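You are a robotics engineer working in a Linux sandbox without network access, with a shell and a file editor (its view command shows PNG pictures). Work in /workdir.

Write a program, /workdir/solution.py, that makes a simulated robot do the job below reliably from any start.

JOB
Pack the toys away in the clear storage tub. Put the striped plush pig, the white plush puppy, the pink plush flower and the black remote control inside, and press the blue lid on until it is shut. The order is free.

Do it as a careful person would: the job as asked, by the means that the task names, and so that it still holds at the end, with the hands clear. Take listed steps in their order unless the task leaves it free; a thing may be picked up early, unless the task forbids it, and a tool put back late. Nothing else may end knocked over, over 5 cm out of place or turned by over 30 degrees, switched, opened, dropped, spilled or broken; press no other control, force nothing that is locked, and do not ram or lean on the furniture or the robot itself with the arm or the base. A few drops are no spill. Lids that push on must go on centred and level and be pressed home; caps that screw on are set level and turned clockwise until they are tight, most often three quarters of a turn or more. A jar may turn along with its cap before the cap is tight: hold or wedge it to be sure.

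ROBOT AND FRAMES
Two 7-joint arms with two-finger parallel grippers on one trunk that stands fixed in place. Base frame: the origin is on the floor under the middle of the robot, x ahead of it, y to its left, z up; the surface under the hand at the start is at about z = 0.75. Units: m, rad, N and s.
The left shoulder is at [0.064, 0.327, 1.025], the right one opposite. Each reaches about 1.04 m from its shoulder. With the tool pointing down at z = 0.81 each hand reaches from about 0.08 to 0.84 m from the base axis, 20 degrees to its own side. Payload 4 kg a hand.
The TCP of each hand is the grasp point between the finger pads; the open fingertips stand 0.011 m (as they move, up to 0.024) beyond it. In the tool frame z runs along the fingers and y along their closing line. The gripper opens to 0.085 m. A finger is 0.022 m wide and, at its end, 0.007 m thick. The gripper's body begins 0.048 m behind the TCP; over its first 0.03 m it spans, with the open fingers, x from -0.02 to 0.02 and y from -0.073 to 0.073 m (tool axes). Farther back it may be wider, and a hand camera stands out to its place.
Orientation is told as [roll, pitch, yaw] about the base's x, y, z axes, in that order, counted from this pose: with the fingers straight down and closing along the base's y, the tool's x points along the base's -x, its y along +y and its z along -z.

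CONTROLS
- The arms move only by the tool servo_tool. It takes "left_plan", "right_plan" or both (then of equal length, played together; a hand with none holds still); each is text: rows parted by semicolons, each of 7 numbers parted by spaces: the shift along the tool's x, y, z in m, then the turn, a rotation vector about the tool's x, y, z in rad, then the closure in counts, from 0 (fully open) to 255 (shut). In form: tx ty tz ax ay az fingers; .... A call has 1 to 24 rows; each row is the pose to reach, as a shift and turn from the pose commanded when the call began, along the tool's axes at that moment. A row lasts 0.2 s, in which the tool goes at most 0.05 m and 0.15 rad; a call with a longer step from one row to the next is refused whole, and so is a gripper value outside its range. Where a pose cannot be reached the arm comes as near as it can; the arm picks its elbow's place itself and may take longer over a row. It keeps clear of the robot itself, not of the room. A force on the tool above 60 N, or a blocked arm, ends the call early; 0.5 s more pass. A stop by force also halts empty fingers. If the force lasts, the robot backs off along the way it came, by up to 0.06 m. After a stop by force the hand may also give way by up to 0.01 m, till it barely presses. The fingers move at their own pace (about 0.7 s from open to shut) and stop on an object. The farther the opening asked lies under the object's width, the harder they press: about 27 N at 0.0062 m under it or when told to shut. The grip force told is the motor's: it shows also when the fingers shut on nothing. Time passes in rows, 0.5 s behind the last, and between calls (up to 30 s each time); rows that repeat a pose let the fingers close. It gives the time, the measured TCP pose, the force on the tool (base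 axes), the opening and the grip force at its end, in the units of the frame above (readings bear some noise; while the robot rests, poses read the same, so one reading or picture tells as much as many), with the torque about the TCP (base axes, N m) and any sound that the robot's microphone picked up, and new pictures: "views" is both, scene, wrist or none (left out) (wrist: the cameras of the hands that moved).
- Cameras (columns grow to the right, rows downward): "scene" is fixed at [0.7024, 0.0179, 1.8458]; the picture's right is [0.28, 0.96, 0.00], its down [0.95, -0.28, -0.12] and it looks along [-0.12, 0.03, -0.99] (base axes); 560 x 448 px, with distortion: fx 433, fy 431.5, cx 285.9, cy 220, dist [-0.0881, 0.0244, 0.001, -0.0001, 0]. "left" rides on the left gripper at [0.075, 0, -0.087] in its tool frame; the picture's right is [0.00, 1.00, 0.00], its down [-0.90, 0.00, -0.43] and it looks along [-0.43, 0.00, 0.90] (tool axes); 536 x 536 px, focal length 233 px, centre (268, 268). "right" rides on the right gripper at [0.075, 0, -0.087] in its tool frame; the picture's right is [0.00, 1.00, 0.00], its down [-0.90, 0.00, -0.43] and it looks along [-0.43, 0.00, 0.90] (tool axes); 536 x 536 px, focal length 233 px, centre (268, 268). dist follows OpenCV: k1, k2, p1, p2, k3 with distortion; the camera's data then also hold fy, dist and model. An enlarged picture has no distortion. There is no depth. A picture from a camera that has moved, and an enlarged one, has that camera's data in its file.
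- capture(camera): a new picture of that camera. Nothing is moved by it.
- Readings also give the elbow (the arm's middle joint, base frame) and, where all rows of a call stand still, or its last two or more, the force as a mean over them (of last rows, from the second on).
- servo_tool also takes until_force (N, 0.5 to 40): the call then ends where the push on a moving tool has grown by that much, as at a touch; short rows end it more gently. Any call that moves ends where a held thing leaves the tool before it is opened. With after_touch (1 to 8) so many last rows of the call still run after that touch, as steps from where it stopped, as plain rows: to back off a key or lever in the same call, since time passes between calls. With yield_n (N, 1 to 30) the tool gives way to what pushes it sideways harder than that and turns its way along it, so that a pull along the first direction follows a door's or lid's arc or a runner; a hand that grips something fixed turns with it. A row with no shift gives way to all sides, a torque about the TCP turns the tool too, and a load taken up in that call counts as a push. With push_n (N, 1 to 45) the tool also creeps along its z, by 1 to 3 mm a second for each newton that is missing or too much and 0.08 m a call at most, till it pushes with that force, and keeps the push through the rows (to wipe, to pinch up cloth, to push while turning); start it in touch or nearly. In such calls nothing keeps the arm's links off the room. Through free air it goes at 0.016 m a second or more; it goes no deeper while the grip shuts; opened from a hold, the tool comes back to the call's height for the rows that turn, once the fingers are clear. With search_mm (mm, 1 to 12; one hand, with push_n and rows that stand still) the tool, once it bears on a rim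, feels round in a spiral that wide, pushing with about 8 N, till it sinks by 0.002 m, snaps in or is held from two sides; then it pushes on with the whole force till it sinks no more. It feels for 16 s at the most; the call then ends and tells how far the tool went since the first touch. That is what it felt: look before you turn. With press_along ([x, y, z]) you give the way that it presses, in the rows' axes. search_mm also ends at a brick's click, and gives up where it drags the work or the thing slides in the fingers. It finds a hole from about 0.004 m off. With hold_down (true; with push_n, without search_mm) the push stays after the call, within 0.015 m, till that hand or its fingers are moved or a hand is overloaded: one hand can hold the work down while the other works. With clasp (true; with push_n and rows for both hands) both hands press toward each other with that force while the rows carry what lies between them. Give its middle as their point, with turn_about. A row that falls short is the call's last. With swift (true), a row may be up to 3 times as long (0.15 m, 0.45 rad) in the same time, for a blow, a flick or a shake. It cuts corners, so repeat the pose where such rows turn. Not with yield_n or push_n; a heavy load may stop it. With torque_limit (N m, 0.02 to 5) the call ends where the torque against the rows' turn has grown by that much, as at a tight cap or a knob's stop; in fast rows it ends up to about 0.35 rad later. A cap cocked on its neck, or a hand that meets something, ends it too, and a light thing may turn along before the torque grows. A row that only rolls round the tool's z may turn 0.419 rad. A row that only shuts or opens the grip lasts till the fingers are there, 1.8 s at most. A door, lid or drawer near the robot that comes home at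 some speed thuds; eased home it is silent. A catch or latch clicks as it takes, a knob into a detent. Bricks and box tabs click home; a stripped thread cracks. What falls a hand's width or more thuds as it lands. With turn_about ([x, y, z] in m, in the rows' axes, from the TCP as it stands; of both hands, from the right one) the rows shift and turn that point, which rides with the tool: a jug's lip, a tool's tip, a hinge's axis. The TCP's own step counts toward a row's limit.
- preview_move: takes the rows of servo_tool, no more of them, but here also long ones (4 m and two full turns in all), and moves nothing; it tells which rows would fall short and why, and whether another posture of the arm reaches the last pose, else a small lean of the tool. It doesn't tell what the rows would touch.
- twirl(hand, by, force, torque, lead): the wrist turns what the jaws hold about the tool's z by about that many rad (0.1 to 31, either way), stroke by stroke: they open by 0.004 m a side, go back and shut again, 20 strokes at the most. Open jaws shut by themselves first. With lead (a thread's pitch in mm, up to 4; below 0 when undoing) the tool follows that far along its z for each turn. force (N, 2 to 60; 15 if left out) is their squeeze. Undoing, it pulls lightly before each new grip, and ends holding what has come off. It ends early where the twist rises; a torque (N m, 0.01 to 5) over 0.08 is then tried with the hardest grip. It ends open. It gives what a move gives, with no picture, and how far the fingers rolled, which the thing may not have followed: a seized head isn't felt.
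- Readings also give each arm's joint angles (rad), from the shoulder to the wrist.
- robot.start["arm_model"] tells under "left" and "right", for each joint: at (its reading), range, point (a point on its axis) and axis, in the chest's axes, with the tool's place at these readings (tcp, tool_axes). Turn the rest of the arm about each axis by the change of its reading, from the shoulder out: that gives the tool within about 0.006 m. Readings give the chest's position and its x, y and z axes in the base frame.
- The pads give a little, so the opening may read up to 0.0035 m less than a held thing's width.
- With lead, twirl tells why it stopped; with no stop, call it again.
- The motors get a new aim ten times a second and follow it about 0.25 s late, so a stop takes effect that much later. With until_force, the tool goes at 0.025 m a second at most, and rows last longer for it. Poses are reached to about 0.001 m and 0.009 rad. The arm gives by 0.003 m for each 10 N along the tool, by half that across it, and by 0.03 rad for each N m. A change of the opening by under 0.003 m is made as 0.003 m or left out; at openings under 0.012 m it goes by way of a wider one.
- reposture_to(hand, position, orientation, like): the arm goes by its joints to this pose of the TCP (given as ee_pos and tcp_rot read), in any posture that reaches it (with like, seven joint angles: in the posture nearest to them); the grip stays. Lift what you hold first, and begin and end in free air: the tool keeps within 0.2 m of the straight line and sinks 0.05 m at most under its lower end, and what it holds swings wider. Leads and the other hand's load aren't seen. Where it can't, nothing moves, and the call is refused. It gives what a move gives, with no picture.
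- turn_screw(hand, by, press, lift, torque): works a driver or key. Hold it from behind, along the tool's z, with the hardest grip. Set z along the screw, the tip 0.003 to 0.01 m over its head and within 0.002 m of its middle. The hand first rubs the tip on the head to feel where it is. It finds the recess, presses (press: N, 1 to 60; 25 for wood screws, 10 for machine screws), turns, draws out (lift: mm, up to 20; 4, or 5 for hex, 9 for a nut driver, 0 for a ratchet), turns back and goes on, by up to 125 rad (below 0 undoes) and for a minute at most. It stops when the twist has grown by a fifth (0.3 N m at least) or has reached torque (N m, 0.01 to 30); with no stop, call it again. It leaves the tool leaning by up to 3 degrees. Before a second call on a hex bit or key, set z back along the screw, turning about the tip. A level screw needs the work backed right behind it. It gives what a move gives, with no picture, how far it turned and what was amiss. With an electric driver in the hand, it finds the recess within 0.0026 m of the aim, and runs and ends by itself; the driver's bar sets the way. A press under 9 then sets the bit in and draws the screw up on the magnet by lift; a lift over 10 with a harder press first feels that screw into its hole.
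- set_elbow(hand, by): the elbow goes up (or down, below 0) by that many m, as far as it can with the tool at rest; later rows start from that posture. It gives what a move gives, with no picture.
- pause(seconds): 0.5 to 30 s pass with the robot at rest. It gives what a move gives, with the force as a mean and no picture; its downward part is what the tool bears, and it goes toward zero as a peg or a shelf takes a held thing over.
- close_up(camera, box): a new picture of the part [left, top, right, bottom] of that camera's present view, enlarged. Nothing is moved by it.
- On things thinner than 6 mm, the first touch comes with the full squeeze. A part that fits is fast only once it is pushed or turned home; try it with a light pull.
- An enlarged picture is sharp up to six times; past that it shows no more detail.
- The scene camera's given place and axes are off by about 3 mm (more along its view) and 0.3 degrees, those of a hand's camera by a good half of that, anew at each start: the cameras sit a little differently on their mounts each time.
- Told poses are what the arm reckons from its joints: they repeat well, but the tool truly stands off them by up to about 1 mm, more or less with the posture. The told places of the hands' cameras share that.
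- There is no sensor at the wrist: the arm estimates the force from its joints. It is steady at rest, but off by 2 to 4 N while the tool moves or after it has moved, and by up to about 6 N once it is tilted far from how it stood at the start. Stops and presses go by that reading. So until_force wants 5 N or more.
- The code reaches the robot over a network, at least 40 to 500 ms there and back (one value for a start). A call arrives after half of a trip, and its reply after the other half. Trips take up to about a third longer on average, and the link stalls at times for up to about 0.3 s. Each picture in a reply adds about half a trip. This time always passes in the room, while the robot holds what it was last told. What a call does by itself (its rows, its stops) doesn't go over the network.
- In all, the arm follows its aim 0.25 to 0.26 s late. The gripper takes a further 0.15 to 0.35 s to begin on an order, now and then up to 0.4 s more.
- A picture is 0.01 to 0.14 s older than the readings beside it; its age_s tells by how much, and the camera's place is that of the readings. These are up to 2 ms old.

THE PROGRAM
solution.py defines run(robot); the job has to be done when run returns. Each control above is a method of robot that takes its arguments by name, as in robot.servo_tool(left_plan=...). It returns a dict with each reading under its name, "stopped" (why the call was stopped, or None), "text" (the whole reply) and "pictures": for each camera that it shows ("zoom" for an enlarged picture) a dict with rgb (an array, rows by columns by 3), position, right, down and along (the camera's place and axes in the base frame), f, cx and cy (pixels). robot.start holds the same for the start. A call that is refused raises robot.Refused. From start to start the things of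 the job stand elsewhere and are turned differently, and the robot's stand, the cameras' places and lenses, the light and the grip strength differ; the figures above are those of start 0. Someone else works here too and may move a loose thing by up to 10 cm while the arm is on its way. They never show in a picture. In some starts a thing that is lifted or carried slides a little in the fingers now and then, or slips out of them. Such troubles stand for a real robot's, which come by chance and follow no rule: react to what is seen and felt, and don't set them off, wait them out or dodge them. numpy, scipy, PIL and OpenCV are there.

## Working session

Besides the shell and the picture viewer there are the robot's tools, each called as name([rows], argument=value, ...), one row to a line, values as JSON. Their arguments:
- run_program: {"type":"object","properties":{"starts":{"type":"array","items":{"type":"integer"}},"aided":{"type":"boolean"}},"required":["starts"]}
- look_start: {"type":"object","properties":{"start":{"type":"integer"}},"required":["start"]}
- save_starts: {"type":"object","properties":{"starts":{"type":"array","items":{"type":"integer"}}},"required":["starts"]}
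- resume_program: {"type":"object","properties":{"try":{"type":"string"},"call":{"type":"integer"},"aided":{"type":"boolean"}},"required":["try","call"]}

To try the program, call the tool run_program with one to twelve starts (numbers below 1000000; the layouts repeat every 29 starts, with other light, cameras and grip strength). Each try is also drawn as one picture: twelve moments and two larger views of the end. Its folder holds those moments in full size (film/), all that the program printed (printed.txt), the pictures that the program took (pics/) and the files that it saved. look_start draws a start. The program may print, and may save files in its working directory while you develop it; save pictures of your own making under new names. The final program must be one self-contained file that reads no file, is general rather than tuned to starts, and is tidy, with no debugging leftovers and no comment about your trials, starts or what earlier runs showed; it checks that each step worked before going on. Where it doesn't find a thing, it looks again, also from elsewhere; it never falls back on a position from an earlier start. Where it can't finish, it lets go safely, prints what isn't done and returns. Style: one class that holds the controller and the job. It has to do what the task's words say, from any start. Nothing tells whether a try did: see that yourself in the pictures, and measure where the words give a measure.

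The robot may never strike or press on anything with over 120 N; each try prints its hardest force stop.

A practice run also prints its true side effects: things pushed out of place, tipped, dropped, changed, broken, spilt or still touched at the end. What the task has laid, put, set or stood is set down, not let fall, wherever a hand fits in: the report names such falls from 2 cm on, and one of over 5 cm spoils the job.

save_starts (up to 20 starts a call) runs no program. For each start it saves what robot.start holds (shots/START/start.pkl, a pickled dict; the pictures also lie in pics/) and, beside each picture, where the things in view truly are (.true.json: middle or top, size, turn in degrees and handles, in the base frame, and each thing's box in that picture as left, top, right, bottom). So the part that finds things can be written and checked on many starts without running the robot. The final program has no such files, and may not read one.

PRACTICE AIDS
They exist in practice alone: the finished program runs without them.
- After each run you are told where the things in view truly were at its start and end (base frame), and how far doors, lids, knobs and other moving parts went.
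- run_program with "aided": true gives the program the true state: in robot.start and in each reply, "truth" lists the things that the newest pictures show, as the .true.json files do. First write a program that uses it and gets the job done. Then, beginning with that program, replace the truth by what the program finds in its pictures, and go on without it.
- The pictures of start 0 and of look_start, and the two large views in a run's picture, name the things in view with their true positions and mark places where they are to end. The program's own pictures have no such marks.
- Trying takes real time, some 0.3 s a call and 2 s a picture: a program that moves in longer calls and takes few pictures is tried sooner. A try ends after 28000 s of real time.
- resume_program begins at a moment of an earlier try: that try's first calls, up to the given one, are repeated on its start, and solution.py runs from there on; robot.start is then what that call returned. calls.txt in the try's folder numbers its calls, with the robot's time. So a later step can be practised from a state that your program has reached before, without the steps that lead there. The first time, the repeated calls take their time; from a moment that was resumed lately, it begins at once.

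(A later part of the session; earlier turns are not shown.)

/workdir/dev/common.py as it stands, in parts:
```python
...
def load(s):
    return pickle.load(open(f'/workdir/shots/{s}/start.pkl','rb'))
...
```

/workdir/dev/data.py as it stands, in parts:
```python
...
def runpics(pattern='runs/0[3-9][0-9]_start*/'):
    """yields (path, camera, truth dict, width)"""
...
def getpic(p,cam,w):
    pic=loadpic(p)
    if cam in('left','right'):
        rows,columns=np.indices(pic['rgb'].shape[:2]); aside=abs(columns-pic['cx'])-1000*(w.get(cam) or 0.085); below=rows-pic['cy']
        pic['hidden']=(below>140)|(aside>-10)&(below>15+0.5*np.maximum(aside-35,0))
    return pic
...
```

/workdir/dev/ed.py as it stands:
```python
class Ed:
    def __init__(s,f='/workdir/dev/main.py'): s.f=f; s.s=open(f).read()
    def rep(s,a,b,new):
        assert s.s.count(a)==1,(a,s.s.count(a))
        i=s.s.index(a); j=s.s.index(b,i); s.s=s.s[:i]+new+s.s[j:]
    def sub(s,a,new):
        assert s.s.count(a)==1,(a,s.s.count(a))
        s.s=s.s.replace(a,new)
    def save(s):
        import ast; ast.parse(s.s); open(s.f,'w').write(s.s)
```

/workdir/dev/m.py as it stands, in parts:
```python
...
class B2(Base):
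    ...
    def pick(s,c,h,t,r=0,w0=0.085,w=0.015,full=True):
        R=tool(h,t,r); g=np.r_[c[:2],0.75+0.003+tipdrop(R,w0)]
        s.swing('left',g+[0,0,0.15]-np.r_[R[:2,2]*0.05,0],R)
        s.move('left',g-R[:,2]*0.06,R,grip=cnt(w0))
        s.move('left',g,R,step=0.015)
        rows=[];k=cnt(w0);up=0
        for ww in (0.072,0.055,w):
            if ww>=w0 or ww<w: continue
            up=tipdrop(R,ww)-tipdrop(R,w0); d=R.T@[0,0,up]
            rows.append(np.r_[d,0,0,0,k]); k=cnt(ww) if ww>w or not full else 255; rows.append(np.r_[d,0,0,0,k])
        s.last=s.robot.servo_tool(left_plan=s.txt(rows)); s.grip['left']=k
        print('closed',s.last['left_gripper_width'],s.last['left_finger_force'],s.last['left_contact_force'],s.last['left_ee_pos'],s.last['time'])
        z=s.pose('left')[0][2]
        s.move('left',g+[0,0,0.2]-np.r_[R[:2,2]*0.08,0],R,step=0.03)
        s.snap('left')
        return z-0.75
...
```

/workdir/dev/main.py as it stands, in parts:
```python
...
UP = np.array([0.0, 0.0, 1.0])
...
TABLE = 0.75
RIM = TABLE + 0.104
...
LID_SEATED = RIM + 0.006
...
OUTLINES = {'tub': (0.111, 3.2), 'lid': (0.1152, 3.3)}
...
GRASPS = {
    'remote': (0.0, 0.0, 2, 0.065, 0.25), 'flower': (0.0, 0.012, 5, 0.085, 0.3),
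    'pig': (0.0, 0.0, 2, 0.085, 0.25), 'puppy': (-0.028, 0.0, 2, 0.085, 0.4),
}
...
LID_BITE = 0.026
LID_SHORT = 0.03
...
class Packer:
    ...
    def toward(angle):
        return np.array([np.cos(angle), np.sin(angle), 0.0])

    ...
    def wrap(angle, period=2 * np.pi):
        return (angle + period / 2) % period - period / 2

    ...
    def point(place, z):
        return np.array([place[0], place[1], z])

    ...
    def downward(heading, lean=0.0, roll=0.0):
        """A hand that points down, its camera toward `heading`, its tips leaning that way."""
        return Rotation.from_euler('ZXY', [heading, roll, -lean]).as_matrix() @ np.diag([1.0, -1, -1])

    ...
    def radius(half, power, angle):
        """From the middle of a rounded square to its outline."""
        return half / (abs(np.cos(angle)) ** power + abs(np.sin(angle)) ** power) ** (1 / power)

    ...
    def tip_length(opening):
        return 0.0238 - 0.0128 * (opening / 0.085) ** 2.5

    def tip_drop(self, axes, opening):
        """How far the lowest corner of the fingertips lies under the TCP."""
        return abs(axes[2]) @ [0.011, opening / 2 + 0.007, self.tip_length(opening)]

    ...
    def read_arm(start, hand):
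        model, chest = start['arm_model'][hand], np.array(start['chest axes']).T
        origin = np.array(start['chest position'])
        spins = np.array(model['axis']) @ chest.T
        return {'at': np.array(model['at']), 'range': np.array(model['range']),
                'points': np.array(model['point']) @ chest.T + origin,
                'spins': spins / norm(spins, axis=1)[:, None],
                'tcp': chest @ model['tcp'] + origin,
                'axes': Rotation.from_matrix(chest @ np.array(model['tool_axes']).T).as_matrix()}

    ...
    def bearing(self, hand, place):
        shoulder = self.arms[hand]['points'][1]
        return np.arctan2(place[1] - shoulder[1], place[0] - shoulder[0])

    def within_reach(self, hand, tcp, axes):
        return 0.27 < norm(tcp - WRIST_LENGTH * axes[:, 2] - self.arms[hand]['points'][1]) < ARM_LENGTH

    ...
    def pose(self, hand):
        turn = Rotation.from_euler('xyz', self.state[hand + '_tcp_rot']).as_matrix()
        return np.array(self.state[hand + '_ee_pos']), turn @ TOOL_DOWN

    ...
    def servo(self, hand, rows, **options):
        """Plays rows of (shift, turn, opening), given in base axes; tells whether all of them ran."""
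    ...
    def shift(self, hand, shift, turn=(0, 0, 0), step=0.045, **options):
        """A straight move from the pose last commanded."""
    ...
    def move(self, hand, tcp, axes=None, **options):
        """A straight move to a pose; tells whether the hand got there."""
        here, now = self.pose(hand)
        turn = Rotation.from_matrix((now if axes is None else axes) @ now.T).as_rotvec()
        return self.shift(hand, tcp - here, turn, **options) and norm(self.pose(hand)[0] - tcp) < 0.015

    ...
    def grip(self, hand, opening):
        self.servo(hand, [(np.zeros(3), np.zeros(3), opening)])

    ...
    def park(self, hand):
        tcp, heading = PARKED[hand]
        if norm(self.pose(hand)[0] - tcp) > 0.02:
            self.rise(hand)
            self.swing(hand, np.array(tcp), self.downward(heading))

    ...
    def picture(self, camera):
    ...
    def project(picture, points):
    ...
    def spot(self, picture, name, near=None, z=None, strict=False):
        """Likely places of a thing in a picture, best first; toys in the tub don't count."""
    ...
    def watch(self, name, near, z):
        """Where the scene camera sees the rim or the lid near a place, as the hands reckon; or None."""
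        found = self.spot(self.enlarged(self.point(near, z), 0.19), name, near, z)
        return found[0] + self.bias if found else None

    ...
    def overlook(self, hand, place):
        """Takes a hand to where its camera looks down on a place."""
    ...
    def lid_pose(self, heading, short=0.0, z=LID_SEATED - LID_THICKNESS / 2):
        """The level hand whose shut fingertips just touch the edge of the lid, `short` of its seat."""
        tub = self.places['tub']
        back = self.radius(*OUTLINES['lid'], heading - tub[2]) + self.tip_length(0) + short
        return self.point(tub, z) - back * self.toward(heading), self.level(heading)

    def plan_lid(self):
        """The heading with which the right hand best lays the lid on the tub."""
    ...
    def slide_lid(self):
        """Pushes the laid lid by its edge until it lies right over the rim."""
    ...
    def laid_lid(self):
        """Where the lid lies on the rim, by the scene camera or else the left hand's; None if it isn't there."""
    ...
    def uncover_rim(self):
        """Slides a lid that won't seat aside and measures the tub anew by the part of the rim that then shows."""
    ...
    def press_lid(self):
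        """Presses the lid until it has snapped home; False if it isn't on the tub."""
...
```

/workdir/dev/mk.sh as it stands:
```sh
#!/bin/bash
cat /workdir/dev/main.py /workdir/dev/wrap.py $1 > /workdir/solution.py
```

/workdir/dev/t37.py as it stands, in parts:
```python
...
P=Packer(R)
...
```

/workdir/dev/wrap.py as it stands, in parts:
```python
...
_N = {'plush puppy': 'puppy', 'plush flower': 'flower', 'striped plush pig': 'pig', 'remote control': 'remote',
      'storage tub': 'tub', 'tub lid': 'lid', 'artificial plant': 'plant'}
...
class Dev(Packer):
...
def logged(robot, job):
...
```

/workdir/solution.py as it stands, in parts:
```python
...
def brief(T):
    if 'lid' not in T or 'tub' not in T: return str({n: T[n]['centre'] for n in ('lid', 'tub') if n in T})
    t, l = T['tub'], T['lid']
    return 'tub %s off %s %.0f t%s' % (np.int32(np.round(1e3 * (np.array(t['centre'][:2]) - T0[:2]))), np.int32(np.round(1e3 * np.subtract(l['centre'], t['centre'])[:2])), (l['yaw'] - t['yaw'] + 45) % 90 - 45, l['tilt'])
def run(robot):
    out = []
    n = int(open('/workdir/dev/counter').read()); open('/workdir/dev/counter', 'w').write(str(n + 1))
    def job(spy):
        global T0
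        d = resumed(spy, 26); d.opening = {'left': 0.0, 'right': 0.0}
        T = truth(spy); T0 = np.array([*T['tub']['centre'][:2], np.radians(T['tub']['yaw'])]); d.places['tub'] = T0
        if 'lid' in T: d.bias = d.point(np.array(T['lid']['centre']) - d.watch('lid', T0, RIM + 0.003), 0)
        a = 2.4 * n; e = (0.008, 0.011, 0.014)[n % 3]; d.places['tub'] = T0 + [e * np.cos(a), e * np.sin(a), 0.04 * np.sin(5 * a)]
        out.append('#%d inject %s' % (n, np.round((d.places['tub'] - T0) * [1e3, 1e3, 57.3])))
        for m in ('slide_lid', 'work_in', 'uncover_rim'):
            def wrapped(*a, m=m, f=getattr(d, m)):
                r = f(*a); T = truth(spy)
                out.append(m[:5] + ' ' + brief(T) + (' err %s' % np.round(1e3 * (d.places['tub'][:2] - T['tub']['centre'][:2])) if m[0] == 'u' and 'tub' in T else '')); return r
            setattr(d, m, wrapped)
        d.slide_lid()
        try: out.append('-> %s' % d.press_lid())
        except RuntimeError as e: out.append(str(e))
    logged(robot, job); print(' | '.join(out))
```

```bash
cd /workdir && cat > dev/t43.py <<'EOF'
from t37 import *
np.set_printoptions(precision=2)
def lean(pic,place,z):
    angles=np.radians([a for a in range(0,360,3) if abs(a%90-45)>14])
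    radii=P.radius(*OUTLINES['lid'],angles)
    logs=np.log(np.float32(pic['rgb'])+12); blue=cv2.GaussianBlur(logs[...,2]-logs[...,0],(0,0),1)
    # edge pixels along rays
    r=radii[:,None]+np.arange(-0.008,0.008,0.0001)
    q=r*np.exp(1j*(angles[:,None]+place[2]))+complex(*place[:2])
    uv=P.project(pic,np.dstack([q.real,q.imag,np.full(q.shape,z)]))
    v=ndimage.map_coordinates(blue,[uv[...,1],uv[...,0]],order=1,cval=0)
    k=np.diff(v,axis=1).argmin(1) if MODE==0 else (v>(v[:,:10].mean(1,keepdims=True)+v[:,-10:].mean(1,keepdims=True))/2).sum(1).clip(0,q.shape[1]-1)
    e=q[np.arange(len(q)),k]; ok=(v[:,0]-v[:,-1]>0.5)&(uv[:,-1,1]>2)
    rays=np.column_stack([e.real,e.imag,np.full(len(e),z)])[ok]-pic['position']
    def res(g):
        n=np.array([-g[3],-g[4],1]); c=np.array([g[0],g[1],g[5]])
        pts=pic['position']+rays*((c-pic['position'])@n/(rays@n))[:,None]-c
        w=pts[:,0]+1j*pts[:,1]
        return (abs(w)-P.radius(*OUTLINES['lid'],np.angle(w)-g[2]))/0.0005
    o=optimize.least_squares(res,np.r_[place,0,0,z],loss='cauchy',x_scale=[.001,.001,.01,.01,.01,.001])
    return o.x,np.median(abs(o.fun))*0.5
MODE=1
if __name__=='__main__':
 for MODE in (0,1):
  out=[];seen=set()
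  for p,cam,T,w in runpics():
    if cam!='right' or 'lid' not in T or T['lid'].get('tilt') or T['lid']['centre'][2]>0.76: continue
    pic=getpic(p,cam,w); t=T['lid']; c=np.r_[t['centre'][:2],np.radians(t['yaw'])]
    if norm(pic['position'][:2]-c[:2])>0.15 or c[1]<-0.3 or p.split('/')[1] in seen: continue
    seen.add(p.split('/')[1]); g,s=lean(pic,c,TABLE+0.007); u=c[:2]-pic['position'][:2]; u/=norm(u)
    out.append([np.degrees(g[3:5]@u),np.degrees(u[0]*g[4]-u[1]*g[3]),1e3*(g[5]-TABLE),s])
  out=np.array(out); print('flat: along, across, z, resid mean',out.mean(0),'sd',out.std(0),'max',abs(out-out.mean(0)).max(0))
  T={'174':(-15,-2),'199':0,'202':0,'185':(-5,-23),'210':(-13,-20),'234':(-22,-29),'259':(-32,-28),'282':(-31,-30)}
  for d in ('086','089'):
    for p in sorted(glob.glob('runs/%s_start26/pics/*_left.png'%d)):
        pic=getpic(p,'left',{})
        if abs(pic['position'][2]-1.1)>0.01 or pic['position'][1]>0.5: continue
        f=P.spot(pic,'lid',np.array([0.6,0.37,1.3]),RIM+0.002); g,s=lean(pic,f[0],RIM+0.002); t=T[p[-12:-9]]
        print(p[-12:],t,'tilt %s z %.4f s %.2f'%(np.degrees(g[3:5]),g[5],s),'dir err %.0f'%np.degrees(np.angle(complex(*g[3:5])/-complex(*t))) if t else '')
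EOF
python3 dev/t43.py
```

```text
flat: along, across, z, resid mean [0.29 0.26 4.54 0.31] sd [0.7  0.64 2.46 0.07] max [1.4  1.67 5.68 0.14]
174_left.png (-15, -2) tilt [1.62 0.15] z 0.8612 s 0.24 dir err -2
199_left.png 0 tilt [ 0.96 -1.05] z 0.8576 s 0.27 
202_left.png 0 tilt [ 0.93 -1.01] z 0.8576 s 0.30 
185_left.png (-5, -23) tilt [1.89 1.41] z 0.8605 s 0.19 dir err -41
210_left.png (-13, -20) tilt [3.6  1.79] z 0.8598 s 0.20 dir err -31
234_left.png (-22, -29) tilt [3.24 1.4 ] z 0.8603 s 0.25 dir err -29
259_left.png (-32, -28) tilt [4.48 2.5 ] z 0.8589 s 0.26 dir err -12
282_left.png (-31, -30) tilt [3.79 2.12] z 0.8592 s 0.26 dir err -15
flat: along, across, z, resid mean [0.64 0.19 5.1  0.15] sd [0.79 0.65 2.28 0.04] max [1.36 1.94 5.49 0.07]
174_left.png (-15, -2) tilt [1.62 0.21] z 0.8610 s 0.06 dir err -0
199_left.png 0 tilt [ 1.26 -1.  ] z 0.8576 s 0.18 
202_left.png 0 tilt [ 1.16 -1.06] z 0.8578 s 0.20 
185_left.png (-5, -23) tilt [1.22 0.64] z 0.8605 s 0.22 dir err -50
210_left.png (-13, -20) tilt [1.68 1.64] z 0.8599 s 0.16 dir err -13
234_left.png (-22, -29) tilt [2.11 1.74] z 0.8597 s 0.17 dir err -13
259_left.png (-32, -28) tilt [2.37 1.87] z 0.8596 s 0.14 dir err -3
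282_left.png (-31, -30) tilt [2.41 1.75] z 0.8596 s 0.16 dir err -8
```

```bash
cd /workdir && cat > dev/e1.py <<'EOF'
from ed import Ed
e=Ed()
e.rep("    def uncover_rim(self):","    def press_lid(self):","")
e.sub("            self.uncover_rim()\n","")
e.rep("    def lay_lid(self, heading):","        start, halfway",'''    def carry_lid(self, heading):
        """Carries the lid to above the tub; tells whether it is still held."""
        tcp, axes = self.lid_pose(heading, LID_SHORT - LID_BITE)
''')
e.sub('''bring the lid to the tub')
''','''bring the lid to the tub')
        return True

    def lay_lid(self, heading):
        """Lays the lid on the rim, a little short so the lower finger fits; False if it has slipped out."""
        tcp, axes = self.lid_pose(heading, LID_SHORT - LID_BITE)
''')
e.sub('''                if self.lay_lid(self.plan_lid()):
''','''                heading = self.plan_lid()
                if self.carry_lid(heading) and self.lay_lid(heading):
''')
e.save()
EOF
cd dev && python3 e1.py && cd .. && echo 0 > dev/counter && cat > dev/r11.py <<'EOF'
def truth(spy):
    T = {}
    for c in ('scene', 'left', 'right'):
        for t in spy.r.capture(camera=c)['truth']:
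            if t['name'] in _N and 'centre' in t: T[_N[t['name']]] = t
        if 'lid' in T and 'tub' in T: break
    return T
def brief(T):
    if 'lid' not in T or 'tub' not in T: return str({n: (np.int32(np.round(1e3 * (np.array(T[n]['centre'][:2]) - T0[:2]))).tolist(), T[n]['tilt']) for n in ('lid', 'tub') if n in T})
    t, l = T['tub'], T['lid']
    return 'tub %s off %s %.0f t%s' % (np.int32(np.round(1e3 * (np.array(t['centre'][:2]) - T0[:2]))), np.int32(np.round(1e3 * np.subtract(l['centre'], t['centre'])[:2])), (l['yaw'] - t['yaw'] + 45) % 90 - 45, l['tilt'])
def setup(spy, out, n, sizes=(0.008, 0.011, 0.007)):
    global T0
    st = _pickle.load(open('/workdir/shots/26/start.pkl', 'rb')); now = spy.r.pause(seconds=0.5)
    st.update({k: now[k] for k in ('chest position', 'chest axes')}); spy.start = st
    d = Dev(spy); d.state = now; d.scene = d.picture('scene'); d.packed = set(GRASPS); d.opening = {'left': 0.0, 'right': 0.0}
    ahead = d.pose('right')[1][:, 2]; heading = np.arctan2(ahead[1], ahead[0])
    d.shift('right', -0.05 * ahead); T = truth(spy); d.shift('right', 0.05 * ahead)
    T0 = np.array([*T['tub']['centre'][:2], np.radians(T['tub']['yaw'])]); d.places['tub'] = T0
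    T = truth(spy); c = np.array(T['lid']['centre']); d.bias = d.point(c - d.watch('lid', c, c[2]), 0)
    a = heading + np.pi + np.radians((90, -90, 50, -50, 120, -120, 0, 75)[n % 8]); e = sizes[n % 3]
    d.places['tub'] = T0 + [e * np.cos(a), e * np.sin(a), 0.03 * np.sin(5 * n)]
    out.append('#%d inject %s' % (n, np.round((d.places['tub'] - T0) * [1e3, 1e3, 57.3])))
    return d, heading
def run(robot):
    out = []
    n = int(open('/workdir/dev/counter').read()); open('/workdir/dev/counter', 'w').write(str(n + 1))
    def job(spy):
        d, heading = setup(spy, out, n)
        d.lay_lid(heading); d.slide_lid(); out.append('slid ' + brief(truth(spy))); d.park('right')
        for k, L in enumerate((0.012, 0.012, 0.018, 0.018)):
            lid = d.laid_lid(); d.overlook('left', lid); d.grip('left', 0)
            b = d.bearing('left', lid)
            for lean in np.arange(0.1, 0.9, 0.05):
                axes = d.downward(b, lean); tcp = d.point(lid, LID_SEATED) + d.tip_drop(axes, 0) * UP - d.tip_length(0) * d.point(axes[:, 2], 0)
                if d.within_reach('left', tcp + 0.04 * UP, axes): break
            d.move('left', tcp + 0.04 * UP, axes); d.move('left', tcp + 0.015 * UP, axes, step=0.005, until_force=10); d.shift('left', -0.027 * UP, step=0.003, until_force=6)
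            z = d.pose('left')[0][2] - tcp[2]
            if d.snapped: out.append('snapped at touch'); break
            d.shift('left', -0.002 * UP); u = b + d.wrap(lid[2] - b, np.pi / 2) + k * np.pi / 4
            for w in (d.toward(u), d.toward(u + np.pi / 2)):
                d.servo('left', [(L * np.sin(j * np.pi / 8) * w, np.zeros(3), 0) for j in range(1, 17)])
                f = d.state['left_contact_force'][2]; out.append('F%.0f%s' % (f, ' snap' if d.snapped else ''))
            d.shift('left', 0.05 * UP); d.park('left'); T = truth(spy); out.append('z%.0f ' % (1e3 * z) + brief(T))
            if T['lid']['tilt'] == 0 and T['lid']['centre'][2] < 0.8555: break
    logged(robot, job); print(' | '.join(out))
EOF
dev/mk.sh /workdir/dev/r11.py
```

```text
(no output)
```

resume_program(try="077_start26", call=112, aided=true)

```text
start 26: the program ran to its end; ended at 298 s after 39 calls; force stops 0; side effects: none; picture: runs/090_start26/film.png
truly, at the start (base frame, m): remote control middle [0.366, 0.233, 0.761], turned 80.0 degrees; storage tub top [0.583, 0.371, 0.753], turned 75.0 degrees; striped plush pig middle [0.4, -0.104, 0.776]; storage tub middle [0.583, 0.371, 0.802], turned 75.0 degrees; plush puppy middle [0.74, 0.081, 0.768]; plush flower middle [0.592, -0.049, 0.768]; drive stick middle [0.37, 0.277, 0.787], turned to -0.0 degrees (shut 0.0, open 25.0); artificial plant middle [0.583, 0.084, 0.781], turned -129.0 degrees
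truly, at the end (base frame, m): remote control middle [0.571, 0.324, 0.764], turned 161.0 degrees; storage tub middle [0.585, 0.371, 0.802], turned 75.0 degrees; plush puppy middle [0.608, 0.384, 0.81]; plush flower middle [0.589, 0.394, 0.77]
truly, parts that move: drive stick turns from 0 (shut) to 25 (open) degrees: -0 at the start, -0 to 0.1 on the way, -0 at the end; front wheels turns from 0 (shut) to 360 (open) degrees: 6 at the start, 6 to 6 on the way, 6 at the end; rear wheels turns from 0 (shut) to 360 (open) degrees: 0 at the start, 0 to 0 on the way, 0 at the end; clear pencil case lid turns from 0 (shut) to 115 (open) degrees: -0 at the start, -0 to -0 on the way, -0 at the end; blue pencil case lid turns from 0 (shut) to 115 (open) degrees: -0 at the start, -0 to -0 on the way, -0 at the end; test button slides from 0 (shut) to 3 (open) mm: -0 at the start, -0 to -0 on the way, -0 at the end; pink box lid turns from 0 (shut) to 115 (open) degrees: -0 at the start, -0 to -0 on the way, -0 at the end
picks 0 surveys 0 stowlooks 0 drags 0 pushes 0 presses 0 takes 0 stick 0 refused 0 lost 0 short 0 | KeyError: 'lid' CRASH 
#0 inject [ 7. -4.  0.] | slid tub [0 0] off [ 2 -8] 1 t2 | F4 | F2 snap | z3 {'tub': ([2, 0], 0)}
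```

resume_program(try="077_start26", call=112, aided=true)

```text
start 26: the program ran to its end; ended at 297 s after 39 calls; force stops 0; side effects: none; picture: runs/091_start26/film.png
truly, at the start (base frame, m): remote control middle [0.366, 0.233, 0.761], turned 80.0 degrees; storage tub top [0.583, 0.371, 0.753], turned 75.0 degrees; striped plush pig middle [0.4, -0.104, 0.776]; storage tub middle [0.583, 0.371, 0.802], turned 75.0 degrees; plush puppy middle [0.74, 0.081, 0.768]; plush flower middle [0.592, -0.049, 0.768]; drive stick middle [0.37, 0.277, 0.787], turned to -0.0 degrees (shut 0.0, open 25.0); artificial plant middle [0.583, 0.084, 0.781], turned -129.0 degrees
truly, at the end (base frame, m): remote control middle [0.562, 0.325, 0.764], turned 160.0 degrees; storage tub middle [0.575, 0.373, 0.802], turned 76.0 degrees; plush puppy middle [0.603, 0.388, 0.808]; plush flower middle [0.582, 0.398, 0.77]
truly, parts that move: drive stick turns from 0 (shut) to 25 (open) degrees: -0 at the start, -0 to -0 on the way, -0 at the end; front wheels turns from 0 (shut) to 360 (open) degrees: 6 at the start, 6 to 6 on the way, 6 at the end; rear wheels turns from 0 (shut) to 360 (open) degrees: 0 at the start, 0 to 0 on the way, 0 at the end
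picks 0 surveys 0 stowlooks 0 drags 0 pushes 0 presses 0 takes 0 stick 0 refused 0 lost 0 short 0 | KeyError: 'lid' CRASH 
#1 inject [-10.   5.  -2.] | slid tub [0 0] off [-9  1] -4 t2 | F4 | F4 | z2 {'tub': ([-8, 2], 0)}
```

resume_program(try="077_start26", call=112, aided=true)

```text
start 26: the program ran to its end; ended at 297 s after 39 calls; force stops 0; side effects: none; picture: runs/092_start26/film.png
truly, at the start (base frame, m): remote control middle [0.366, 0.233, 0.761], turned 80.0 degrees; storage tub top [0.583, 0.371, 0.753], turned 75.0 degrees; striped plush pig middle [0.4, -0.104, 0.776]; storage tub middle [0.583, 0.371, 0.802], turned 75.0 degrees; plush puppy middle [0.74, 0.081, 0.768]; plush flower middle [0.592, -0.049, 0.768]; drive stick middle [0.37, 0.277, 0.787], turned to -0.0 degrees (shut 0.0, open 25.0); artificial plant middle [0.583, 0.084, 0.781], turned -129.0 degrees
truly, at the end (base frame, m): remote control middle [0.572, 0.312, 0.764], turned 161.0 degrees; storage tub middle [0.584, 0.36, 0.802], turned 75.0 degrees; plush puppy middle [0.609, 0.376, 0.808]; plush flower middle [0.588, 0.387, 0.77]
truly, parts that move: drive stick turns from 0 (shut) to 25 (open) degrees: -0 at the start, -0.2 to -0 on the way, -0.1 at the end; front wheels turns from 0 (shut) to 360 (open) degrees: 6 at the start, 6 to 6 on the way, 6 at the end; rear wheels turns from 0 (shut) to 360 (open) degrees: 0 at the start, 0 to 0 on the way, 0 at the end
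picks 0 surveys 0 stowlooks 0 drags 0 pushes 0 presses 0 takes 0 stick 0 refused 0 lost 0 short 0 | KeyError: 'lid' CRASH 
#2 inject [ 3. -6. -1.] | slid tub [0 0] off [  1 -11] -1 t2 | F5 | F2 | z3 {'tub': ([1, -11], 0)}
```

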